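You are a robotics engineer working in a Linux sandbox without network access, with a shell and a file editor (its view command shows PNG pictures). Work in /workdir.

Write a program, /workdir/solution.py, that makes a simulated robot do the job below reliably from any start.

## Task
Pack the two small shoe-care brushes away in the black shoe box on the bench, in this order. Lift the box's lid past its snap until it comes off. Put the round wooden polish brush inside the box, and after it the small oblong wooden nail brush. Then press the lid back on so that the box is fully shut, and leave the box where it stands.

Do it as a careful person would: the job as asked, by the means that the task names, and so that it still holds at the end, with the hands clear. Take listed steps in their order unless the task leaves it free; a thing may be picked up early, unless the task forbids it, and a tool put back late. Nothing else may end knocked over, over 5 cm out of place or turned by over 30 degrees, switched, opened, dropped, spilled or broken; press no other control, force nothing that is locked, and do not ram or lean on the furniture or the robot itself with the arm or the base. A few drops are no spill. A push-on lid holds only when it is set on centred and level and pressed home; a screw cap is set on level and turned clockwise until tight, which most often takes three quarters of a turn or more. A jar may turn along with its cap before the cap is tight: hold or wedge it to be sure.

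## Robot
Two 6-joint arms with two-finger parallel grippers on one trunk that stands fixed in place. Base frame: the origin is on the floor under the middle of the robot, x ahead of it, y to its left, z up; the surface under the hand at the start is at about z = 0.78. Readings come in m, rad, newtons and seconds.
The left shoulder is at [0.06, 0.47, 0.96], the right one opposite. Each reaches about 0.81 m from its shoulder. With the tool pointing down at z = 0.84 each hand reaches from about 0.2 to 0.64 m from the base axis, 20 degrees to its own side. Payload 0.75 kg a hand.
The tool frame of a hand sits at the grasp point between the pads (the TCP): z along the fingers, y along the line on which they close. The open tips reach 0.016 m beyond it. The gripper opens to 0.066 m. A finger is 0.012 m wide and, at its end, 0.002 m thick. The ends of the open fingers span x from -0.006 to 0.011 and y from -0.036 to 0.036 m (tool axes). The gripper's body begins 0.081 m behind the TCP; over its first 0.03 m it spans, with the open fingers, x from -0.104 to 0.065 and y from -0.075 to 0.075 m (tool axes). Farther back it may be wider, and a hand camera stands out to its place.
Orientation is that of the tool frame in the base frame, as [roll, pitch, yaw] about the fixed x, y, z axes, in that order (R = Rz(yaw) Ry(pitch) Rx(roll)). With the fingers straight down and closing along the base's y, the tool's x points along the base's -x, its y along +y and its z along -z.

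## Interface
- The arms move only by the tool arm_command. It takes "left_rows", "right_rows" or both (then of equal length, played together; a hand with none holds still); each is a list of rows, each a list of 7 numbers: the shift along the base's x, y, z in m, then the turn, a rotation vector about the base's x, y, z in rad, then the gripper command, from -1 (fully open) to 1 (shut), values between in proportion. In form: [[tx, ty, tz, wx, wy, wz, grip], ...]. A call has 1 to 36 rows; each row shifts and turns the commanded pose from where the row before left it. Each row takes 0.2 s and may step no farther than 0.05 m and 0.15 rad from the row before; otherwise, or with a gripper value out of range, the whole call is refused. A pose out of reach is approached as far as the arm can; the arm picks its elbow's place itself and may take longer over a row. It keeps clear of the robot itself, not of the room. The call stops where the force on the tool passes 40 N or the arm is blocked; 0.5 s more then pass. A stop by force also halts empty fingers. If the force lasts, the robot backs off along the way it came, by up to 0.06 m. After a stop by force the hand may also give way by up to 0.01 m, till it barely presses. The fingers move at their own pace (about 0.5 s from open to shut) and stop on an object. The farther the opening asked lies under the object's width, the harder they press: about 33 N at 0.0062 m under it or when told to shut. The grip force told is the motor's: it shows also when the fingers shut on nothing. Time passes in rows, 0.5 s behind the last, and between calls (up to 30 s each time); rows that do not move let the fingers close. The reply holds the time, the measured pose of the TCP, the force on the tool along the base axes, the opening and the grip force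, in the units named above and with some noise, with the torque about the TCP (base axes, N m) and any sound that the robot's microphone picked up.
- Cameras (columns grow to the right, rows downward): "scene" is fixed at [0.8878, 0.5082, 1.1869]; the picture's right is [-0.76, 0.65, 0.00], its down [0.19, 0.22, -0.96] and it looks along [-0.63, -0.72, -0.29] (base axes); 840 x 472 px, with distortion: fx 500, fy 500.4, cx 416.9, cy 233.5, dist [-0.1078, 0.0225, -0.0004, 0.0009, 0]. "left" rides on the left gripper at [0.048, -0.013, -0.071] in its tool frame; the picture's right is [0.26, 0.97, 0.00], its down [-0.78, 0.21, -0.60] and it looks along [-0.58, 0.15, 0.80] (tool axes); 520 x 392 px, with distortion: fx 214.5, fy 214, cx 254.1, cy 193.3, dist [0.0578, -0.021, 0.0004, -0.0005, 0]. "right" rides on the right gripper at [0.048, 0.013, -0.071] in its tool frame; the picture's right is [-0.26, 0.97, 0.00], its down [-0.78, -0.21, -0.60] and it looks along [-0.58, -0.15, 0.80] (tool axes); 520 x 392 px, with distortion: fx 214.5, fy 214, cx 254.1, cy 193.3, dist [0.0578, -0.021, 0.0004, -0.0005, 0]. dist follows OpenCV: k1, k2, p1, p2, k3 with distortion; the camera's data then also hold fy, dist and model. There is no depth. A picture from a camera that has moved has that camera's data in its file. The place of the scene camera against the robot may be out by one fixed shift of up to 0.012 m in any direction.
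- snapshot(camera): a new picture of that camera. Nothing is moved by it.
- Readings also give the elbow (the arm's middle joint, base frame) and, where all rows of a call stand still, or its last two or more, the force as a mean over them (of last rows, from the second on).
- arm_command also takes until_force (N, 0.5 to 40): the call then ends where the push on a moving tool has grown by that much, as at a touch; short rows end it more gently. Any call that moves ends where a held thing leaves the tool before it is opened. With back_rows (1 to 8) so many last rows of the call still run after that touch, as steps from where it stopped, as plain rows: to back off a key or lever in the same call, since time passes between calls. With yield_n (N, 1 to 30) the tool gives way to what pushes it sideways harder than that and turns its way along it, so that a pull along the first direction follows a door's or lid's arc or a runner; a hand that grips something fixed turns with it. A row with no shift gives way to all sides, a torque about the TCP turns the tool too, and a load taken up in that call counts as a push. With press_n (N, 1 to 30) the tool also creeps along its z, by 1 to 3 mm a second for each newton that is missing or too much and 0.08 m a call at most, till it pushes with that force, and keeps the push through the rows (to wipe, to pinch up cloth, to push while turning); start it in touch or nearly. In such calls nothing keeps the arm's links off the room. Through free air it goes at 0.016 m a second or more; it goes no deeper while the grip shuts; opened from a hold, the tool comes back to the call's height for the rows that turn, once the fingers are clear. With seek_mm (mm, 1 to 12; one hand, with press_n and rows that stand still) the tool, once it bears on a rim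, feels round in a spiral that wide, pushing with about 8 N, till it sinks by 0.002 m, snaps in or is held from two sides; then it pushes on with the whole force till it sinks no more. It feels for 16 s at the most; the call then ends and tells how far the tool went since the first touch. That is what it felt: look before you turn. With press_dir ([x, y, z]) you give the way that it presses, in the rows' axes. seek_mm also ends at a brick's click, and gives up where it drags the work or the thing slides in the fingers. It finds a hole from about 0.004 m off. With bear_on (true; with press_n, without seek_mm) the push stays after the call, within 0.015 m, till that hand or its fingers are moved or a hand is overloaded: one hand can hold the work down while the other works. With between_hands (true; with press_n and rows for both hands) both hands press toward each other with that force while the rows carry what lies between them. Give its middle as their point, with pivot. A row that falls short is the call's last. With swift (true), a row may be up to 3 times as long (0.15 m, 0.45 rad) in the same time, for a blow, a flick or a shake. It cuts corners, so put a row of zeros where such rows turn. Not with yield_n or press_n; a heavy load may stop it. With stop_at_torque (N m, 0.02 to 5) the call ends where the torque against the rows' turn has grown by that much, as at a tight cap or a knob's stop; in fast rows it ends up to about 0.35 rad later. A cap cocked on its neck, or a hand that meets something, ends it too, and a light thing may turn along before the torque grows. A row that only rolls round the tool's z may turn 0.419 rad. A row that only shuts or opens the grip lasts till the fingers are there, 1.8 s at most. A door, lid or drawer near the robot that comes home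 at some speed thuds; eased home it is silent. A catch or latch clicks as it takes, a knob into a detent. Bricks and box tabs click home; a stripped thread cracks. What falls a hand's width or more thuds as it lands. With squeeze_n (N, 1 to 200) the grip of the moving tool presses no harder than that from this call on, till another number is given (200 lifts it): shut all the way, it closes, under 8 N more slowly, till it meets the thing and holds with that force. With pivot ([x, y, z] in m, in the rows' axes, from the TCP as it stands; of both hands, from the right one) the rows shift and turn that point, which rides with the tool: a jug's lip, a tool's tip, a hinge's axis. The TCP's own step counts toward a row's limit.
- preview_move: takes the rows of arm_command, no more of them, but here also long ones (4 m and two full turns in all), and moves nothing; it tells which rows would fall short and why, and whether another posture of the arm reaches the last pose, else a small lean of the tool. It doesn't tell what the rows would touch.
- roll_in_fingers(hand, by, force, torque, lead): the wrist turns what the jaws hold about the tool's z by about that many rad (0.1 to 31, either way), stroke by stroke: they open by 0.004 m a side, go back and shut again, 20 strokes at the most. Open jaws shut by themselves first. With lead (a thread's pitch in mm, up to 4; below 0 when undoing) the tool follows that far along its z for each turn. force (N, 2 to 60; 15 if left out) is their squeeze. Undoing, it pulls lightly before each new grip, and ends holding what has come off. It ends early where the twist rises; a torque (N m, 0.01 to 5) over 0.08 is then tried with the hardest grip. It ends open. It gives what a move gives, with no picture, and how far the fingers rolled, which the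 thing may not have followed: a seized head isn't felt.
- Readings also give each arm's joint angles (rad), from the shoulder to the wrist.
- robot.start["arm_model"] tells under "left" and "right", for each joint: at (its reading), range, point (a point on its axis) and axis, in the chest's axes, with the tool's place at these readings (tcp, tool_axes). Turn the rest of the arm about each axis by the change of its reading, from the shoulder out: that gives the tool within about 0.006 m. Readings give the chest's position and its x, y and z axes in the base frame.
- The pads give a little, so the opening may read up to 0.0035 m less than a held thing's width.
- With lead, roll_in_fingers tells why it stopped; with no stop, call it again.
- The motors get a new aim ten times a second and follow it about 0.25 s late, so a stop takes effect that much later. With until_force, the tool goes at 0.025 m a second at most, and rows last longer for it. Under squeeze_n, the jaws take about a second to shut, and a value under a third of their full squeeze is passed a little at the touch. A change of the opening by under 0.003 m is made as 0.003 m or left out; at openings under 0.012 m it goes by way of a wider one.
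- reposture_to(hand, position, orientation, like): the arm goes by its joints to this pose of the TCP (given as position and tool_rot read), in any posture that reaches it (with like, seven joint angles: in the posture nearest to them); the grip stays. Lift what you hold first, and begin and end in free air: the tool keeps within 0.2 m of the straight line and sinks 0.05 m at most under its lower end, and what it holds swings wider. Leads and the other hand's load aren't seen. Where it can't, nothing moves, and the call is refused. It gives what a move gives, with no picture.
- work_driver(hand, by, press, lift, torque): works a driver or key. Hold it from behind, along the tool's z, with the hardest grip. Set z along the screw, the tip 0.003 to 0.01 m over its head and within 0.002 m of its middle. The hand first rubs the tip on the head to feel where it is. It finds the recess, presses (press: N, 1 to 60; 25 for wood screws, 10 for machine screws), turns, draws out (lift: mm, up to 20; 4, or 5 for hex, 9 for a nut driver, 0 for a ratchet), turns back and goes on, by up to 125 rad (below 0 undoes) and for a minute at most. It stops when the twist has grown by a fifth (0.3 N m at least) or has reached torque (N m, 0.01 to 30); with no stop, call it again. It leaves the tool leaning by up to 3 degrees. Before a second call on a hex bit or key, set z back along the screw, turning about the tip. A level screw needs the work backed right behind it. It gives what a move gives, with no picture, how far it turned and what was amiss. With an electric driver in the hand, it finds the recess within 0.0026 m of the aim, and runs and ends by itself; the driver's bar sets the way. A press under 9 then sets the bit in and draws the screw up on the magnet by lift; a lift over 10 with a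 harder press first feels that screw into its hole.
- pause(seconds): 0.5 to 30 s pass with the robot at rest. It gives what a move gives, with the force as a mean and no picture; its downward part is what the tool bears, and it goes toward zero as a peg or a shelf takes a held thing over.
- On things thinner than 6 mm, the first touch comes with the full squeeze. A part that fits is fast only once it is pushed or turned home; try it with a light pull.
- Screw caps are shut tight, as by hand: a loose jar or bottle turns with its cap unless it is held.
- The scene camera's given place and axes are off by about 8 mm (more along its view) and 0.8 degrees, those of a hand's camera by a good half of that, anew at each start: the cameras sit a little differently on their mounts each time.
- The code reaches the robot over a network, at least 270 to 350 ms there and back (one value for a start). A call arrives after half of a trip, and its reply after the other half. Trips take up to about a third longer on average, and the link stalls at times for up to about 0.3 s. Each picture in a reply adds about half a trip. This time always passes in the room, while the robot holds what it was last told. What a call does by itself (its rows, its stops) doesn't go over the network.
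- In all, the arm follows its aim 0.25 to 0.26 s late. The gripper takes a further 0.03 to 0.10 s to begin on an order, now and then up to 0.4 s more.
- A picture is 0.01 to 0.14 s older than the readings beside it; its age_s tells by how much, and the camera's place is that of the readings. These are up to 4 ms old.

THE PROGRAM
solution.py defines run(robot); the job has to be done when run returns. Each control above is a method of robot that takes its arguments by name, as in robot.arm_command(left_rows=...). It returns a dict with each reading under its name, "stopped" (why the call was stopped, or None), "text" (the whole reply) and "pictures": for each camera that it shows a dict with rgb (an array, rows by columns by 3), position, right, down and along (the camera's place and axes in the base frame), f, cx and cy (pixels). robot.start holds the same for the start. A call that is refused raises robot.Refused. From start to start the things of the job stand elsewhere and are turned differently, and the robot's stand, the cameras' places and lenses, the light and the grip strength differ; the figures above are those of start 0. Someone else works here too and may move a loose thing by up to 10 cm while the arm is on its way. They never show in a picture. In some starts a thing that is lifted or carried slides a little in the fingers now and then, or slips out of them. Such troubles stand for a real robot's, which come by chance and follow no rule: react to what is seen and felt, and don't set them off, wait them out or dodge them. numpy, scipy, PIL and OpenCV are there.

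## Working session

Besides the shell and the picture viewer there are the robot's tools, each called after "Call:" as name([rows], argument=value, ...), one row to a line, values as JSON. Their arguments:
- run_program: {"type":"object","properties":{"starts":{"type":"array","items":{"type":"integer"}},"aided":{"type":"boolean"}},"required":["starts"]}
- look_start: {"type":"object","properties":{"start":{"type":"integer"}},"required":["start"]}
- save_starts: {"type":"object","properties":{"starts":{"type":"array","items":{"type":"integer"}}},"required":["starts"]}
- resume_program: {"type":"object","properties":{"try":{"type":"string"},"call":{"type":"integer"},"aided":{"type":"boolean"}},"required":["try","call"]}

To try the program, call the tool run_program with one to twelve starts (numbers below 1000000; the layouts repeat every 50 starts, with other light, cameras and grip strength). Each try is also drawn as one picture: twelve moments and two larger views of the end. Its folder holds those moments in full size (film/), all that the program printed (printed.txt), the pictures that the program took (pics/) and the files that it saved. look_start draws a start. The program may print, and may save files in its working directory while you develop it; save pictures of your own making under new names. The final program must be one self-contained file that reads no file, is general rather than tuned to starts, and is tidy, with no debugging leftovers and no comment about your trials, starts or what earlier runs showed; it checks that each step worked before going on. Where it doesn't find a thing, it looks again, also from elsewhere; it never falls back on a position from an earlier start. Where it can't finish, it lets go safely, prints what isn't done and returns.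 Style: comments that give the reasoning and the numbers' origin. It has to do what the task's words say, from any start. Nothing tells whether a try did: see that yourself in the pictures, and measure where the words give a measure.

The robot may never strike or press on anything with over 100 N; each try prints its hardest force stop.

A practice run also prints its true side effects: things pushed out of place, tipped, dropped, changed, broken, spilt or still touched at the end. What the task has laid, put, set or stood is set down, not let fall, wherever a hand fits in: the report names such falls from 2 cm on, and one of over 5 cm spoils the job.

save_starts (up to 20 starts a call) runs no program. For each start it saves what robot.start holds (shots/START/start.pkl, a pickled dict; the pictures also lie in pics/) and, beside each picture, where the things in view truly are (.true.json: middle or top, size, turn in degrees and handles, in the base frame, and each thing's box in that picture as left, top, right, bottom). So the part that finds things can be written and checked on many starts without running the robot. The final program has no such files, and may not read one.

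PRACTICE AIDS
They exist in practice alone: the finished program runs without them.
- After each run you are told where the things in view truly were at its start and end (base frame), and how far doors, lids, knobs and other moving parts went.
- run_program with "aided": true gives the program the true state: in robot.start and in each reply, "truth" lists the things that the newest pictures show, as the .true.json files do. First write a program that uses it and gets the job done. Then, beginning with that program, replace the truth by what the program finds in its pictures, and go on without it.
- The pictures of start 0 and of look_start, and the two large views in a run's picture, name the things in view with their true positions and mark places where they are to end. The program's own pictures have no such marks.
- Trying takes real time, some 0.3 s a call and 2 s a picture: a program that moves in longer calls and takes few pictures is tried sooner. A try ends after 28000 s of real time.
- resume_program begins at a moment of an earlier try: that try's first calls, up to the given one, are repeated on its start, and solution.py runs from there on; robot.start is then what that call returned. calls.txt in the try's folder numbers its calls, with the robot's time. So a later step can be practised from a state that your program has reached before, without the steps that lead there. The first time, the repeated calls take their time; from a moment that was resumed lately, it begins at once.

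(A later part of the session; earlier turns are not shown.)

Call:
run_program(starts=[12,1,0], aided=true)

```text
start 12: the program ran to its end; ended at 322 s after 207 calls; force stops 2, the hardest at 40 N; side effects: none; picture: runs/019_start12/film.png
truly, at the start (base frame, m): shoe box middle [0.46, -0.05, 0.838], turned -90.0 degrees; round polish brush middle [0.626, 0.158, 0.811], turned -107.0 degrees; nail brush middle [0.305, 0.202, 0.797], turned -180.0 degrees; box lid middle [0.46, -0.05, 0.882], turned -90.0 degrees
truly, at the end (base frame, m): shoe box middle [0.468, -0.029, 0.838], turned -87.0 degrees; box lid middle [0.468, -0.029, 0.882], turned -87.0 degrees; black school shoe middle [0.61, 0.438, 0.822], turned -89.0 degrees; sponge middle [0.87, 0.01, 0.796]
#96 Setback: stopped in row 5 (right hand): the held thing left the tool; the commanded pose is now the measured o
#113 Setback: the fingers missed the lid
#150 Setback: the lid sits askew
#183 Setback: stopped in row 9 (right hand): the held thing left the tool; the commanded pose is now the measured o
#196 Setback: stopped in row 4 (right hand): the force on the tool passed its limit at 40 N (the readings are from 
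#207 Setback: stopped in row 4 (right hand): the force on the tool passed its limit at 40 N (the readings are from 
#207 Not done: stopped in row 4 (right hand): the force on the tool passed its limit at 40 N (the readings are from

start 1: the program ran to its end; ended at 270 s after 152 calls; force stops 2, the hardest at 40 N; side effects: shoe box/cap is still touched; picture: runs/019_start1/film.png
truly, at the start (base frame, m): shoe box middle [0.46, -0.05, 0.838], turned -90.0 degrees; round polish brush middle [0.542, 0.164, 0.811], turned 27.0 degrees; nail brush middle [0.268, 0.145, 0.797], turned 22.0 degrees; box lid middle [0.46, -0.05, 0.882], turned -90.0 degrees
truly, at the end (base frame, m): shoe box middle [0.472, -0.052, 0.838], turned -86.0 degrees; round polish brush middle [0.457, 0.006, 0.815], turned 32.0 degrees; nail brush middle [0.268, 0.145, 0.797], turned 22.0 degrees; box lid middle [0.471, -0.369, 0.93], turned -87.0 degrees; slatted shoe stand middle [0.88, -0.64, 0.813], turned -90.0 degrees
truly, parts that move: left bench drawer slides from 0 (shut) to 320 (open) mm: 0 at the start, 0 to 0 on the way, 0 at the end
#66 Setback: stopped in row 10 (left hand): the force on the tool passed its limit at 40 N (the readings are from 
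#68 Setback: stopped in row 2 (left hand): the force on the tool passed its limit at 40 N (the readings are from a
#88 Setback: the round polish brush was not found
#110 Setback: the round polish brush was not found
#132 Setback: the round polish brush was not found
#152 Setback: the round polish brush was not found
#152 Not done: the round polish brush was not found

start 0: the program ran to its end; ended at 171 s after 70 calls; force stops 1, the hardest at 40 N; side effects: shoe box/cap is still touched; picture: runs/019_start0/film.png
truly, at the start (base frame, m): shoe box middle [0.51, -0.1, 0.838], turned -90.0 degrees; round polish brush middle [0.572, 0.146, 0.811], turned 137.0 degrees; nail brush middle [0.475, 0.135, 0.797], turned 118.0 degrees; box lid middle [0.51, -0.1, 0.882], turned -90.0 degrees
truly, at the end (base frame, m): shoe box middle [0.519, -0.099, 0.838], turned -87.0 degrees; round polish brush middle [0.572, 0.146, 0.811], turned 137.0 degrees; nail brush middle [0.475, 0.135, 0.797], turned 118.0 degrees; box lid middle [0.514, -0.414, 0.935], turned -88.0 degrees; crumb of dried mud middle [0.565, -0.77, 0.786], turned -50.0 degrees; crumb of dried mud middle [0.577, -0.819, 0.785], turned -10.0 degrees; crumb of dried mud middle [0.556, -0.847, 0.787], turned 30.0 degrees; black school shoe middle [0.661, 0.387, 0.822], turned -89.0 degrees; black polish lid middle [0.855, 0.22, 0.799], turned -90.0 degrees; slatted shoe stand middle [0.93, -0.69, 0.813], turned -90.0 degrees; sponge middle [0.92, -0.04, 0.796]
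truly, parts that move: right bench drawer slides from 0 (shut) to 320 (open) mm: 0 at the start, 0 to 0 on the way, 0 at the end; left bench drawer slides from 0 (shut) to 320 (open) mm: 0 at the start, 0 to 0 on the way, 0 at the end
#42 Setback: a pose was out of reach
#47 Setback: stopped in row 3 (left hand): the force on the tool passed its limit at 40 N (the readings are from a
#52 Setback: a pose was out of reach
#58 Setback: a pose was out of reach
#64 Setback: a pose was out of reach
#70 Setback: a pose was out of reach
#70 Not done: a pose was out of reach
```

```bash
cd /workdir; sed -n '/set_lid_on/,$p' runs/019_start12/log.txt | cut -c1-230 | head -125
```

```text
#92 159s travel<set_lid_on L[ 360   27 1079] F[-1  0 -8] o66.0/0 | 
#93 163s set_lid_on<close_box R[ 472 -236  941] F[-11  -2   5] o34.3/28 |  lid[467 -63 937 y-88 t3 913-961]
#95    sight [41, 76] [0.73 0.82] box [465. -47.] y3.2 lid/seat [ -3. -19.  58.] [-0.1 -0.7 -0.4] dl [ 10.   2. -10.] 0.7 dr [ 1. -0.  0.] 0.2 |  lid[468 -63 936 y-88 t3 911-960]
#96 >> ['stopped in row 5 (right hand): the held thing left the tool; the commanded pose is now the measured one']
#96 167s set_lid_on<close_box R[ 469 -231  931] F[1 0 1] o0.0/23 |  lid[457 -48 912 y-85 t12 861-964] round[481 -64 815 y-123 t0 784-846]
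#96 !! Setback: stopped in row 5 (right hand): the held thing left the tool; the commanded pose is now the measured one
#97 169s travel<find_lid L[ 363   27 1074] F[-3  5 -8] o66.0/0 R[ 482 -286  908] F[-12   0   4] o0.0/24 | 
#99    sight [35, 104] [0.95 0.94] box [465. -47.] y3.1 lid/seat [-14.  -2.  33.] [ 5.8 -9.9  1.3] dl [0. 0. 1.] 0.2 dr [-2.  4.  2.] 0.2 | 
#100 172s take_lid<close_box R[ 464 -234  900] F[ 2 -1  6] o0.0/24 | 
#101 173s take_lid<close_box R[ 466 -236  898] F[-12  -1   6] o0.0/24 | 
#102    sight [20, 8] [1.   0.38] box [465. -47.] y3.2 lid/seat [-14.  -2.  33.] [ 5.9 -9.9  1.3] dr [-0.  1.  1.] 0.2 | 
#103 175s take_lid<close_box R[ 469 -222  900] F[ 0 -1 -6] o0.0/23 | 
#104 176s take_lid<close_box R[ 465 -221  899] F[ 13   2 -10] o0.0/24 | 
#105 178s take_lid<close_box R[ 464 -221  900] F[  6   1 -10] o0.0/23 | 
#106 178s take_lid<close_box R[ 467 -223  900] F[ -1   1 -10] o0.0/23 | 
#107 180s take_lid<close_box R[ 466 -215  902] F[ 14   0 -11] o0.0/24 |  lid[460 -43 897 y-87 t10 862-932] box[469 -43 838 y-87 t0 780-896]
#109    sight [26, 61] [1.   0.56] box [465. -42.] y3.1 lid/seat [-14.  -8.  31.] [ 6.1 -9.5  1.1] dl [-1.  1.  2.] 0.1 dr [-0. -1. -1.] 0.1 |  lid[460 -42 897 y-87 t10 862-932] round[480 -64 815 y-123 t0 784-846] nail[468 17 801 
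#110 183s take_lid<close_box R[ 465 -215  901] F[12  0 -9] o0.0/24 | 
#111 185s let_lid_go<take_lid R[ 465 -215  902] F[ 5  0 -8] o50.4/0 |  lid[458 -42 897 y-87 t10 861-932] box[469 -42 838 y-87 t0 780-896] round[480 -63 815 y-123 t0 784-846]
#112 186s draw_back<let_lid_go R[ 465 -227  902] F[ 9  2 -9] o50.4/0 | 
#113 188s draw_back<let_lid_go R[ 468 -276  904] F[-10   1   3] o50.4/0 | 
#113 !! Setback: the fingers missed the lid
#114 191s travel<find_lid L[ 361   33 1071] F[ 6 -8 -1] o66.0/0 R[ 480 -278  911] F[-9 -1  5] o65.5/0 | 
#116    sight [43, 110] [0.96 0.92] box [464. -41.] y2.8 lid/seat [-12.  -1.  17.] [-0.  -9.9  0.6] dl [ 1.  0. -1.] 0.2 dr [ 1. -1.  0.] 0.2 | 
#117 193s take_lid<close_box R[ 462 -230  900] F[ 14  -1 -10] o65.5/0 | 
#118 194s take_lid<close_box R[ 462 -230  902] F[15  0 -9] o65.5/0 | 
#119    sight [30, 31] [0.97 0.74] box [465. -42.] y2.7 lid/seat [-12.  -1.  17.] [  0.2 -10.2   0.7] dr [ 0. -0.  1.] 0.2 | 
#120 196s take_lid<close_box R[ 462 -218  904] F[-8 -3  1] o65.5/0 | 
#121 198s take_lid<close_box R[ 462 -216  904] F[-6 -2  5] o65.5/0 | 
#122 198s take_lid<close_box R[ 462 -216  903] F[-5 -2  5] o65.5/0 | 
#123 200s take_lid<close_box R[ 461 -208  901] F[-10  -4   6] o65.5/0 | 
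#125    sight [31, 122] [0.89 0.9 ] box [465. -42.] y2.6 lid/seat [-12.  -0.  17.] [  0.  -10.1   0.8] dl [-0.  0. -0.] 0.1 dr [ 0. -1.  0.] 0.1 | 
#126 203s take_lid<close_box R[ 463 -208  902] F[-7 -2  8] o34.8/30 |  lid[459 -40 897 y-87 t10 861-933] box[469 -40 838 y-87 t0 780-896] round[479 -61 815 y-123 t0 784-846] nail[468 20 801 y150 t0 784-818]
#127 206s take_lid<close_box R[ 464 -208  967] F[  0   1 -11] o34.8/30 |  lid[461 -40 970 y-88 t10 927-1012] box[469 -39 838 y-87 t0 780-896] round[479 -60 815 y-123 t0 784-846] nail[468 21 801 y150 t0 784-818]
#129    sight [35, 85] [0.85 0.79] box [465. -42.] y2.9 lid/seat [-8.  2. 93.] [ 2.6 -8.7 -0.4] dl [-0. -0.  1.] 0.1 dr [ 0. -0. -0.] 0.2 |  lid[461 -40 971 y-88 t10 928-1013]
#130 208s travel<set_lid_on L[ 362   33 1078] F[-15  21 -11] o66.0/0 |  lid[461 -41 972 y-88 t10 929-1014]
#131 210s set_lid_on<close_box R[ 473 -232  939] F[-13   1   4] o34.8/30 |  lid[468 -64 942 y-87 t3 915-968]
#133    sight [43, 78] [0.73 0.86] box [465. -42.] y3.1 lid/seat [  0. -23.  61.] [ 2.5  1.3 -0.5] dl [ 0. -0. -1.] 0.1 dr [ 0. -1. -2.] 0.2 |  lid[468 -64 941 y-87 t3 915-967]
#134 213s set_lid_on<close_box R[ 468 -223  928] F[3 0 4] o34.8/30 |  lid[461 -55 945 y-87 t9 897-992]
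#135 214s set_lid_on<close_box R[ 467 -224  928] F[  4   1 -10] o34.8/30 |  lid[459 -56 943 y-87 t9 897-990]
#136 215s set_lid_on<close_box R[ 470 -225  929] F[  4   0 -10] o34.8/30 |  lid[463 -57 944 y-87 t9 898-991]
#137 216s set_lid_on<close_box R[ 468 -224  931] F[  9   1 -10] o34.8/30 |  lid[461 -56 947 y-87 t9 900-994]
#139    sight [35, 80] [0.66 0.8 ] box [465. -41.] y3.1 lid/seat [ -8. -15.  69.] [ 6.4 -5.7  0.1] dl [ 0.  0. -0.] 0.1 dr [-1.  0.  1.] 0.2 |  lid[460 -56 948 y-87 t9 900-996]
#140 219s set_lid_on<close_box R[ 468 -223  908] F[-12  -4   6] o34.8/30 |  lid[463 -55 922 y-87 t9 876-968]
#141 220s set_lid_on<close_box R[ 473 -223  907] F[-14   0   6] o34.8/30 |  lid[468 -55 921 y-87 t8 876-965] box[469 -40 838 y-87 t0 780-896]
#142 223s set_lid_on<close_box R[ 474 -224  894] F[-11   0   7] o34.8/30 |  lid[468 -56 906 y-87 t6 870-942] box[468 -40 838 y-87 t0 780-896] nail[468 20 801 y150 t0 784-818]
#143 224s set_lid_on<close_box R[ 474 -212  894] F[-10  -3   6] o34.8/30 |  lid[468 -44 906 y-87 t6 870-941]
#144 227s set_lid_on<close_box R[ 473 -211  887] F[12  0 -8] o34.8/30 |  lid[468 -42 897 y-87 t6 863-932] nail[468 21 801 y150 t0 784-818]
#145 229s set_lid_on<close_box R[ 472 -210  886] F[ 13   0 -10] o50.4/0 |  lid[468 -41 897 y-87 t6 863-932] box[468 -39 838 y-87 t0 780-896]
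#146 230s draw_back<set_lid_on R[ 470 -223  885] F[ 14   4 -10] o50.4/0 | 
#147 232s draw_back<set_lid_on R[ 473 -273  888] F[-7  2  0] o50.4/0 | 
#148 234s travel<find_lid L[ 361   32 1088] F[ -7   8 -10] o66.0/0 R[ 478 -281  910] F[-10   0   5] o66.0/0 | 
#150    sight [58, 77] [0.91 0.88] box [463. -43.] y2.6 lid/seat [ 0. -0. 19.] [5.1 0.3 0. ] dl [-1. -0.  1.] 0.3 dr [1. 1. 1.] 0.2 | 
#150 !! Setback: the lid sits askew
#151 238s travel<find_lid L[ 362   32 1070] F[-9 12 -5] o66.0/0 R[ 476 -280  905] F[-13   0   6] o66.0/0 | 
#153    sight [59, 73] [0.89 0.84] box [463. -43.] y2.5 lid/seat [ 1. -1. 19.] [ 4.9  0.3 -0.1] dl [-1. -1.  0.] 0.2 dr [0. 0. 0.] 0.1 | 
#153    sight [59, 74] [0.89 0.84] box [463. -43.] y2.5 lid/seat [ 0. -1. 20.] [ 5.1  0.4 -0.1] dl [-1. -1.  1.] 0.2 dr [0. 0. 0.] 0.1 | 
#154 241s take_lid<close_box R[ 471 -230  887] F[-12  -2   7] o66.0/0 | 
#155 242s take_lid<close_box R[ 472 -232  889] F[1 0 3] o66.0/0 | 
#156 243s take_lid<close_box R[ 469 -233  885] F[ 8  0 -5] o66.0/0 | 
#157 244s take_lid<close_box R[ 469 -231  887] F[-2  0 -9] o66.0/0 | 
#158    sight [28, 32] [0.97 0.74] box [463. -43.] y2.4 lid/seat [ 1. -1. 20.] [5.6 0.  0. ] dr [ 0. -1.  1.] 0.1 | 
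#159 246s take_lid<close_box R[ 472 -216  891] F[-5 -2 -3] o66.0/0 | 
#160 247s take_lid<close_box R[ 472 -216  890] F[3 0 4] o66.0/0 | 
#161 249s take_lid<close_box R[ 468 -209  887] F[ 3 -1  0] o66.0/0 | 
#163    sight [52, 62] [0.88 0.61] box [463. -42.] y2.5 lid/seat [-0. -1. 19.] [ 5.3  0.7 -0.1] dl [ 0.  0. -0.] 0.1 dr [-0. -1. -0.] 0.1 |  lid[468 -39 883 y-87 t0 865-901]
#164 251s take_lid<close_box R[ 468 -210  887] F[ 6 -2  0] o34.8/30 |  lid[468 -38 885 y-87 t1 863-907] box[468 -38 838 y-87 t0 780-896] round[479 -59 815 y-123 t0 784-846] nail[468 22 801 y150 t0 784-818]
#165 254s take_lid<close_box R[ 468 -210  951] F[ 15   2 -10] o34.8/30 |  lid[469 -38 958 y-87 t4 927-988] round[479 -58 815 y-123 t0 784-846] nail[467 22 801 y150 t0 784-818]
#167    sight [51, 74] [0.89 0.74] box [463. -40.] y2.7 lid/seat [ 1. -0. 80.] [4.7 2.  0.5] dl [ 0. -0. -2.] 0.3 dr [-1.  0. -3.] 0.6 |  lid[469 -38 958 y-87 t4 928-988]
#168 256s travel<set_lid_on L[ 359   33 1076] F[ 3 -6 -3] o66.0/0 |  lid[469 -37 958 y-87 t4 928-989]
#169 258s set_lid_on<close_box R[ 465 -230  939] F[ 15   3 -10] o34.8/30 |  lid[468 -58 943 y-87 t3 916-971]
#171    sight [41, 84] [0.75 0.86] box [463. -40.] y2.8 lid/seat [  4. -18.  56.] [ 0.3 -1.7 -1.9] dl [ 1.  0. -2.] 0.2 dr [ 0. -0.  0.] 0.5 |  lid[467 -58 943 y-87 t3 916-971]
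#172 261s set_lid_on<close_box R[ 460 -228  930] F[-12  -2   5] o34.8/30 |  lid[457 -57 951 y-86 t10 902-1000]
#173 262s set_lid_on<close_box R[ 459 -227  929] F[-12   0   6] o34.8/30 |  lid[455 -56 950 y-85 t9 902-999]
#175    sight [35, 99] [0.69 0.93] box [464. -39.] y2.9 lid/seat [-13. -16.  69.] [ 7.4 -4.6  1.5] dl [0. 0. 1.] 0.2 dr [-2. -0.  2.] 0.4 |  lid[454 -56 950 y-85 t9 902-999]
#176 265s set_lid_on<close_box R[ 460 -225  908] F[ 1 -2  4] o34.8/30 |  lid[462 -53 923 y-87 t9 878-969]
#177 266s set_lid_on<close_box R[ 464 -225  908] F[-13   0   7] o34.8/30 |  lid[467 -54 923 y-87 t8 879-968]
#178 268s set_lid_on<close_box R[ 465 -226  896] F[-13   0   7] o34.8/30 |  lid[468 -55 912 y-87 t7 874-949]
#179 270s set_lid_on<close_box R[ 466 -215  895] F[-8 -2  6] o34.8/30 |  lid[469 -43 910 y-87 t7 873-948]
#180 >> ['stopped in row 9 (right hand): the held thing left the tool; the commanded pose is now the measured one']
#180 273s set_lid_on<close_box R[ 465 -212  899] F[ 0 -1 -1] o0.0/21 |  lid[469 -34 883 y-87 t0 865-901] box[469 -35 838 y-87 t0 780-896] round[479 -57 815 y-123 t0 784-846] nail[468 24 801 y150 t0 784-818]
#181 275s set_lid_on<close_box R[ 465 -212  899] F[0 0 0] o49.9/0 | 
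#182 277s draw_back<set_lid_on R[ 466 -225  901] F[ 12   3 -10] o49.9/0 | 
#183 278s draw_back<set_lid_on R[ 469 -277  903] F[-6  1 -2] o49.9/0 | 
#183 !! Setback: stopped in row 9 (right hand): the held thing left the tool; the commanded pose is now the measured one
#184 281s travel<find_lid L[ 360   34 1072] F[-14  20 -12] o66.0/0 R[ 478 -278  909] F[-10  -2   5] o65.8/0 | 
#186    sight [54, 75] [0.84 0.89] box [464. -36.] y2.6 lid/seat [-0. -0.  4.] [0.  0.6 0.6] dl [-0. -0.  1.] 0.1 dr [ 1. -1. -0.] 0.4 | 
#187 287s travel<press_lid L[ 329  226 1054] F[  9 -10   6] o66.0/0 R[468 -34 942] F[-21 -23  -5] o0.0/24 | 
#188 288s press_lid<close_box R[470 -34 924] F[-3 -1  5] o0.0/23 | 
#189 289s press_lid<close_box R[471 -35 924] F[ 8 12  3] o0.0/23 |  round[480 -57 815 y-123 t0 784-846]
#190 290s press_lid<close_box R[471 -35 923] F[15 18 12] o0.0/23 |  lid[469 -35 883 y-87 t0 865-901]
#191 291s press_lid<close_box R[469 -36 924] F[-19 -20   0] o0.0/24 |  lid[468 -36 883 y-87 t0 865-901] box[468 -35 838 y-87 t0 780-896] round[479 -57 815 y-123 t0 784-846] nail[468 23 801 y150 t0 784-818]
#192 >> ['heard: snap']
#192 293s press_lid<close_box R[470 -35 923] F[-16 -18   7] o0.0/23 |  lid[468 -35 882 y-87 t0 864-900]
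#193 295s press_lid<close_box R[470 -35 922] F[-14 -16  13] o0.0/24 | 
#194 298s press_lid<close_box R[470 -36 922] F[ 0  0 23] o0.0/23 |  lid[468 -36 882 y-87 t0 864-900] box[468 -36 838 y-87 t0 780-896] nail[467 23 801 y150 t0 784-818]
#195 >> ['stops so far: 1, the hardest at 40 N', 'stopped in row 4 (right hand): the force on the tool passed its limit at 40 N (the readings are from after the stop); the commanded pose is now the measured one']
#195 299s press_lid<close_box R[470 -35 923] F[17 18  8] o0.0/0 |  lid[468 -33 882 y-87 t0 864-900] box[468 -33 838 y-87 t0 780-896] round[479 -55 815 y-123 t0 784-846] nail[467 25 801 y150 t0 784-818]
#196 >> ['stops so far: 1, the hardest at 40 N']
#196 301s press_lid<close_box R[ 471  -36 1015] F[-3 -2 -8] o0.0/0 | 
#196 !! Setback: stopped in row 4 (right hand): the force on the tool passed its limit at 40 N (the readings are from after the stop); the commanded pose is now the measured one
#197 >> ['stops so far: 1, the hardest at 40 N']
#197 306s travel<find_lid L[ 359   40 1071] F[-12  20 -12] o66.0/0 R[ 467 -270  910] F[-11   0   5] o66.0/0 | 
#199    sight [66, 71] [0.93 0.85] box [465. -35.] y2.8 lid/seat [-1. -1.  5.] [-0.3  0.6  0.3] dl [0. 0. 2.] 0.2 dr [ 0. -1.  2.] 0.2 | 
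#200 >> ['stops so far: 1, the hardest at 40 N']
#200 311s travel<press_lid L[ 333  225 1059] F[ 10 -10   5] o66.0/0 R[476 -38 945] F[-1 -2  3] o0.0/24 | 
#201 >> ['stops so far: 1, the hardest at 40 N']
#201 313s press_lid<close_box R[473 -39 925] F[ -9 -11   9] o0.0/23 | 
#202 >> ['stops so far: 1, the hardest at 40 N']
#202 314s press_lid<close_box R[473 -38 925] F[-19 -23   5] o0.0/23 |  nail[468 26 801 y150 t0 784-818]
#203 >> ['stops so far: 1, the hardest at 40 N']
#203 315s press_lid<close_box R[473 -37 925] F[12  8 23] o0.0/23 |  lid[468 -32 882 y-87 t0 864-900] box[468 -32 838 y-87 t0 780-896] round[479 -54 815 y-123 t0 784-846] nail[468 27 801 y150 t0 784-818]
#204 >> ['stops so far: 1, the hardest at 40 N']
#204 316s press_lid<close_box R[473 -37 925] F[15  9 25] o0.0/24 | 
#205 >> ['stops so far: 1, the hardest at 40 N']
#205 318s press_lid<close_box R[473 -36 925] F[19 12 29] o0.0/24 |  lid[468 -31 882 y-87 t0 864-900] box[468 -31 838 y-87 t0 780-896] round[479 -53 815 y-123 t0 784-846] nail[467 27 801 y150 t0 784-818]
#206 >> ['stops so far: 2, the hardest at 40 N', 'stopped in row 4 (right hand): the force on the tool passed its limit at 40 N (the readings are from after the stop); the commanded pose is now the measured one']
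#206 320s press_lid<close_box R[472 -36 925] F[16 18  7] o0.0/0 |  lid[468 -29 882 y-87 t0 864-900] box[468 -29 838 y-87 t0 780-896] round[479 -51 815 y-123 t0 784-846] nail[467 30 801 y150 t0 784-818]
#207 >> ['stops so far: 2, the hardest at 40 N']
#207 322s press_lid<close_box R[465 -27 988] F[19 22  4] o0.0/0 | 
#207 !! Setback: stopped in row 4 (right hand): the force on the tool passed its limit at 40 N (the readings are from after the stop); the commanded pose is now the measured one
#207 !! Not done: stopped in row 4 (right hand): the force on the tool passed its limit at 40 N (the readings are from after the stop); the commanded pose is now the measured one
end  lid[468 -29 882 y-87 t0 864-900] box[468 -29 838 y-87 t0 780-896] round[479 -51 815 y-123 t0 784-846] nail[467 30 801 y150 t0 784-818]
```

```bash
cd /workdir; sed -n '1,/set_lid_on/p' runs/019_start12/log.txt | cut -c1-215 | grep -v "^#0 "
```

```text
#1 4s travel<find_box L[ 332  303 1013] F[11 -8  3] o66.0/0 R[ 334 -402 1011] F[1 1 7] o66.0/0 | 
#3    mount [90] [0.5] [-0.3  0.7  0.9 -0.1  0.  -1. ]
#3    mount [88] [0.59] [-0.4  0.4 -1.9  0.2 -0.2  1.5]
#3    sight [144] [0.97] box [455. -55.] y-0.8 dl [-3. -5. -0.] 1.5 dr [ 0. -5. -7.] 1.0 | 
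#4 12s travel<pry L[455 171 908] F[ 2 -1  6] o66.0/0 R[ 444 -277  875] F[3 0 5] o66.0/0 | 
#6    sight [124] [0.81] box [453. -53.] y-0.4 dl [-4. -3.  2.] 0.8 dr [-8.  5. -4.] 1.3 | 
#7 15s pry<open_box L[455 126 873] F[-12   7   4] o0.0/23 R[ 452 -236  860] F[-8 -2  5] o29.9/0 | 
#9    sight [106] [0.79] box [453. -53.] y-0.4 dl [ 0.  0. -0.] 0.2 dr [-1. -1.  1.] 0.4 | 
#10 17s pry<open_box L[456 115 863] F[-11   9   3] o0.0/24 R[ 452 -225  857] F[-11  -4   6] o29.9/0 |  lid[460 -53 882 y-90 t0 864-900] box[460 -53 838 y-90 t0 780-896]
#11 18s pry<open_box L[455 115 862] F[13 -5 -4] o0.0/24 R[ 454 -225  857] F[ 0 -3 -5] o29.9/0 | 
#12 19s pry<open_box L[454 115 863] F[16 -6 -7] o0.0/24 R[ 452 -225  856] F[ 14   0 -10] o29.9/0 | 
#13 20s pry<open_box R[ 452 -224  857] F[-1 -3 -9] o29.9/0 | 
#14 23s pry<open_box L[455 113 855] F[-12  31   5] o0.0/23 R[ 459 -221  856] F[-13 -27   6] o29.9/0 |  lid[461 -53 882 y-88 t0 864-900] box[461 -53 838 y-88 t0 780-896]
#15 25s pry<open_box R[ 458 -221  863] F[ 15 -23 -11] o29.9/0 |  lid[460 -53 883 y-88 t0 864-901] box[460 -53 838 y-88 t0 780-897]
#16 27s pry<open_box R[ 458 -221  867] F[-14 -26   5] o29.9/0 |  lid[461 -52 885 y-88 t1 864-906] box[461 -52 841 y-88 t1 780-901]
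#17 29s pry<open_box R[ 461 -221  869] F[-15 -25   6] o29.9/0 |  lid[463 -51 888 y-87 t2 864-912] box[463 -52 844 y-87 t2 780-908]
#18 >> ['heard: pop']
#18 32s pry<open_box R[ 468 -220  871] F[-16 -28   6] o29.9/0 |  lid[468 -47 890 y-87 t3 863-918] box[467 -52 846 y-87 t3 780-912]
#19 34s pry<open_box R[ 465 -222  855] F[ 18 -23 -11] o29.9/0 |  lid[470 -50 881 y-88 t0 864-899] box[470 -53 838 y-88 t0 780-896]
#20 35s draw_back<pry L[453 122 856] F[14 -7 -7] o0.0/24 R[ 468 -231  855] F[-14  -1   7] o29.9/0 |  lid[470 -50 881 y-87 t0 864-899] box[470 -52 838 y-87 t0 780-896]
#21 37s draw_back<pry L[453 171 859] F[14 -6 -7] o0.0/23 R[ 483 -276  855] F[-15   2   6] o29.9/0 | 
#22 41s travel<find_lid L[ 350   21 1081] F[-14  23 -12] o66.0/0 R[ 455 -289  904] F[-12   1   7] o66.0/0 | 
#24    sight [62, 70] [0.89 0.82] box [465. -51.] y2.5 lid/seat [-2. -1.  7.] [ 0.2 -0.1  0.2] dl [-2.  1.  5.] 0.5 dr [-1. -1.  4.] 0.4 | 
#25 44s take_lid<open_box R[ 473 -237  885] F[-12  -2   6] o66.0/0 | 
#26 45s take_lid<open_box R[ 472 -239  885] F[-11   1   6] o66.0/0 | 
#27 46s take_lid<open_box R[ 475 -238  886] F[-3 -2 -6] o66.0/0 | 
#28 47s take_lid<open_box R[ 474 -238  886] F[ 15   1 -10] o66.0/0 | 
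#29    sight [60] [0.8] box [464. -50.] y2.6 dr [-0.  1. -4.] 1.3 | 
#30 49s take_lid<open_box R[ 472 -223  886] F[  0  -1 -10] o66.0/0 | 
#31 51s take_lid<open_box R[ 472 -214  888] F[-13  -3   7] o66.0/0 |  lid[470 -46 881 y-87 t0 864-899] box[470 -47 838 y-87 t0 780-896]
#33    sight [116] [0.75] box [463. -49.] y2.6 dl [-1. -3. -4.] 0.1 dr [ 0. -1. -2.] 0.5 | 
#34 54s take_lid<open_box R[ 474 -214  886] F[-4 -2  5] o34.8/29 |  lid[470 -43 882 y-87 t0 864-900] box[470 -44 838 y-87 t0 780-896]
#35 57s take_lid<open_box R[ 473 -214  954] F[ 8  2 -9] o34.8/30 |  lid[469 -42 958 y-87 t3 933-984] box[469 -43 838 y-87 t0 780-896]
#37    sight [47, 71] [0.9  0.76] box [462. -46.] y2.7 lid/seat [-2. -1. 83.] [3.5 2.5 0.9] dl [ 0.  0. -0.] 0.1 dr [-0. -0.  0.] 0.1 |  lid[469 -42 960 y-87 t3 933-986]
#38 63s open_box R[ 467 -525  950] F[-13  10   3] o34.6/30 |  lid[465 -355 930 y-88 t5 895-965] box[469 -44 838 y-87 t0 780-896]
#39 66s travel<search L[ 248  197 1051] F[  8 -12   5] o66.0/0 |  lid[466 -356 930 y-88 t5 895-965]
#40    sight [34, 0] [1. 0.] box [462. -46.] y2.6 lid/seat [ -19. -312.   66.] [-0.3  0.5  0.4] dl [ 0.  0. -0.] 0.3 | 
#40    brushes  nail0 [299. 201.] c0.92 v1.00 roun0 [628. 157.] c0.50 v1.00
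#41 70s travel<search L[608 170 951] F[-15   8  -1] o66.0/0 |  lid[466 -357 930 y-88 t5 895-965]
#42    sight [6, 0] [1. 0.] box [462. -46.] y2.6 lid/seat [ -19. -313.   66.] [-0.3  0.5  0.4] dl [-1. -1. -1.] 0.2 | 
#42    brushes  roun0 [621. 153.] c0.62 v1.00
#43 74s travel<pick L[623 155 917] F[ 3 -2  6] o66.0/0 | 
#44    sight [13, 0] [1. 0.] box [462. -46.] y2.6 lid/seat [ -19. -313.   66.] [-0.3  0.5  0.4] dl [ 0. -0.  1.] 0.2 | 
#44    brushes  roun0 [622. 152.] c0.61 v0.79
#45 77s pick<pack L[622 151 876] F[ 4 -1  6] o66.0/0 |  lid[466 -357 930 y-88 t5 895-964]
#46 78s pick<pack L[622 151 876] F[20 -9 -3] o66.0/0 | 
#47 79s pick<pack L[622 153 876] F[-4  0 -6] o66.0/0 | 
#48 80s pick<pack L[624 152 876] F[20 -8 -3] o66.0/0 | 
#49    sight [13, 0] [1. 0.] box [462. -46.] y2.7 lid/seat [ -19. -313.   66.] [-0.3  0.5  0.4] dl [ 0.  0. -0.] 0.1 | 
#49    brushes  roun0 [622. 152.] c0.64 v0.98
#50 83s pick<pack L[621 151 841] F[2 0 5] o56.9/0 | 
#51 84s pick<pack L[624 152 839] F[0 1 3] o56.9/0 | 
#52 85s pick<pack L[621 151 838] F[-13   6   3] o56.9/0 |  lid[466 -357 929 y-88 t5 895-964]
#53    sight [12, 0] [1. 0.] box [462. -46.] y2.6 lid/seat [ -19. -314.   66.] [-0.2  0.6  0.4] dl [-0.  1. -2.] 0.2 | 
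#53    brushes  roun0 [621. 155.] c0.46 v0.99
#54 87s pick<pack L[619 151 834] F[-22   8   2] o28.6/30 |  round[624 157 811 y-107 t1 780-843]
#55 89s pick<pack L[618 153 868] F[ 0 -1 -9] o28.6/30 |  round[622 158 845 y-107 t1 814-876]
#56 93s travel<put L[473 -56 990] F[-20  20  -5] o28.6/30 |  lid[466 -357 929 y-88 t5 895-963] round[482 -53 967 y-121 t7 934-1001]
#57    sight [27, 19] [0.84 1.  ] box [463. -47.] y2.9 lid/seat [ -18. -313.   49.] [-4.6 -0.1 -0.5] dl [1. 0. 2.] 0.6 | 
#58 96s put<pack L[476 -67 983] F[ 5 -3  4] o28.6/30 |  round[483 -65 958 y-121 t8 923-992]
#59    sight [29, 20] [0.83 1.  ] box [464. -47.] y3.1 lid/seat [ -18. -314.   48.] [-4.5  0.  -0.6] dl [ 1.  0. -0.] 0.2 |  round[483 -66 957 y-121 t8 922-991]
#60 100s put<pack L[473 -66 852] F[ 3 -4  4] o28.6/31 |  round[478 -62 828 y-123 t2 796-861]
#61 102s put<pack L[475 -68 842] F[-7  8  4] o28.6/29 |  round[479 -64 818 y-123 t2 785-850]
#62 103s put<pack L[474 -68 841] F[-17  19   1] o42.4/0 |  round[480 -64 815 y-123 t0 784-846]
#63 106s put<pack L[476 -67 981] F[ 4 -4 -6] o42.4/0 |  lid[466 -357 929 y-88 t5 895-962]
#64 108s pack L[476 -67 986] F[ 24 -26   5] o62.4/0 | 
#65 109s pack L[477 -68 997] F[ 24 -26   6] o62.4/0 | 
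#66 113s travel<search L[ 251  204 1049] F[  8 -10   2] o66.0/0 | 
#67    sight [31, 0] [1. 0.] box [464. -47.] y3.0 lid/seat [ -20. -314.   58.] [-1.3  0.7  0.1] dl [-1. -0.  1.] 0.3 | 
#67    brushes  nail0 [298. 198.] c0.93 v1.00
#68 116s travel<search L[283 214 970] F[ 0 -1  5] o66.0/0 |  lid[466 -357 928 y-88 t5 895-962]
#69    sight [68, 1] [0.99 0.1 ] box [464. -47.] y3.0 lid/seat [ -19. -314.   58.] [-1.3  0.6  0. ] dl [-1. -0. -0.] 0.5 | 
#69    brushes  nail0 [298. 200.] c0.93 v1.00
#70 122s travel<pick L[302 198 893] F[1 0 6] o66.0/0 |  lid[466 -357 928 y-88 t5 895-961]
#71    sight [30, 0] [0.94 0.  ] box [464. -47.] y3.0 lid/seat [ -20. -314.   58.] [-1.3  0.6  0.1] dl [-1.  1.  1.] 0.4 | 
#71    brushes  nail0 [300. 202.] c0.93 v0.64
#72 124s pick<pack L[302 202 850] F[ 0 -3  7] o66.0/0 | 
#73 125s pick<pack L[302 202 851] F[-9  8  1] o66.0/0 | 
#74 126s pick<pack L[304 201 852] F[  9 -11  -4] o66.0/0 | 
#75 127s pick<pack L[302 202 852] F[-5  5  0] o66.0/0 | 
#76    sight [19, 0] [1. 0.] box [464. -47.] y3.0 lid/seat [ -20. -314.   58.] [-1.3  0.7  0.1] dl [-0.  0.  0.] 0.1 | 
#76    brushes  nail0 [300. 202.] c0.93 v0.84
#77 130s pick<pack L[302 204 810] F[-1  0  6] o60.1/0 |  lid[465 -357 928 y-88 t5 895-961]
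#78 131s pick<pack L[303 203 812] F[-6  9  1] o60.1/0 | 
#79    sight [10, 0] [0.83 0.  ] box [464. -47.] y3.0 lid/seat [ -20. -314.   58.] [-1.3  0.7  0.2] dl [-0.  0. -0.] 0.1 | 
#79    brushes  nail0 [299. 203.] c0.93 v0.89
#80 134s pick<pack L[304 202 812] F[-6 10  2] o35.1/30 |  nail[306 203 798 y-180 t0 780-815]
#81 135s pick<pack L[304 200 855] F[  0   1 -12] o35.1/30 |  nail[306 200 841 y-180 t0 823-858]
#82 140s travel<put L[461   3 968] F[-20  22  -7] o35.1/30 |  nail[467 5 947 y150 t8 923-972]
#83    sight [21, 0] [0.84 0.  ] box [464. -47.] y3.1 lid/seat [ -20. -314.   56.] [-1.6  0.7  0.1] dl [-3. -4.  4.] 0.7 | 
#84 143s put<pack L[464   0 994] F[-7  6 -6] o35.1/30 |  nail[475 6 969 y150 t11 943-995]
#85 144s put<pack L[462   2 977] F[ 23 -27   5] o35.1/30 |  nail[472 7 950 y150 t11 923-976]
#86 145s put<pack L[460   3 984] F[-1  0 -9] o35.1/31 |  nail[471 8 956 y149 t11 930-983]
#87    sight [22, 4] [0.69 1.  ] box [464. -47.] y3.1 lid/seat [ -20. -314.   54.] [-2.   0.7  0.1] dl [-2. -1.  3.] 0.4 |  nail[471 8 957 y149 t11 930-983]
#88 149s put<pack L[458   8 833] F[ 4 -6  8] o35.1/30 |  nail[465 19 803 y150 t2 784-821]
#89 151s put<pack L[461   5 830] F[-16  19  14] o35.1/30 |  nail[468 16 801 y150 t0 784-818]
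#90 154s put<pack L[461   5 831] F[0 0 1] o48.9/0 |  lid[465 -357 928 y-88 t5 895-960] round[481 -65 815 y-123 t0 784-846]
#91 157s put<pack L[460   2 978] F[ 0  1 -8] o48.9/0 | 
#92 159s travel<set_lid_on L[ 360   27 1079] F[-1  0 -8] o66.0/0 | 
```

```bash
cd /workdir/runs/019_start12; ls pics | tr '\n' ' ' | cut -c1-600; python3 - <<'E'
import cv2,glob,numpy as np
def ld(run,n):
    f=glob.glob(f'/workdir/runs/{run}/pics/{n:03d}*right.png')[0]; im=cv2.imread(f); im=(255*(im/255.)**.55).astype(np.uint8)[60:330,150:400]
    im=cv2.resize(im,None,fx=2,fy=2,interpolation=cv2.INTER_CUBIC); cv2.putText(im,run+' %d'%n,(4,16),0,.6,(0,255,255),2); return im
L=[('019_start12',37),('019_start12',95),('019_start12',129),('019_start12',139),('019_start12',167),('019_start12',175),('018_start12',41),('018_start12',106)]
ims=[ld(*x) for x in L]
cv2.imwrite('/workdir/dev/o.png',np.vstack([np.hstack(ims[i:i+4]) for i in range(0,8,4)]))
E
```

```text
000_left.json 000_left.png 000_right.json 000_right.png 000_scene.json 000_scene.png 002_left.json 002_left.png 003_right.json 003_right.png 006_left.json 006_left.png 007_right.json 007_right.png 009_left.json 009_left.png 010_right.json 010_right.png 029_left.json 029_left.png 030_right.json 030_right.png 036_right.json 036_right.png 039_left.json 039_left.png 040_right.json 040_right.png 044_left.json 044_left.png 045_right.json 045_right.png 049_left.json 049_left.png 052_left.json 052_left.png 054_left.json 054_left.png 061_left.json 061_left.png 065_left.json 065_left.png 071_left.json 0Traceback (most recent call last):
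  File "<stdin>", line 6, in <module>
  File "<stdin>", line 3, in ld
IndexError: list index out of range
```

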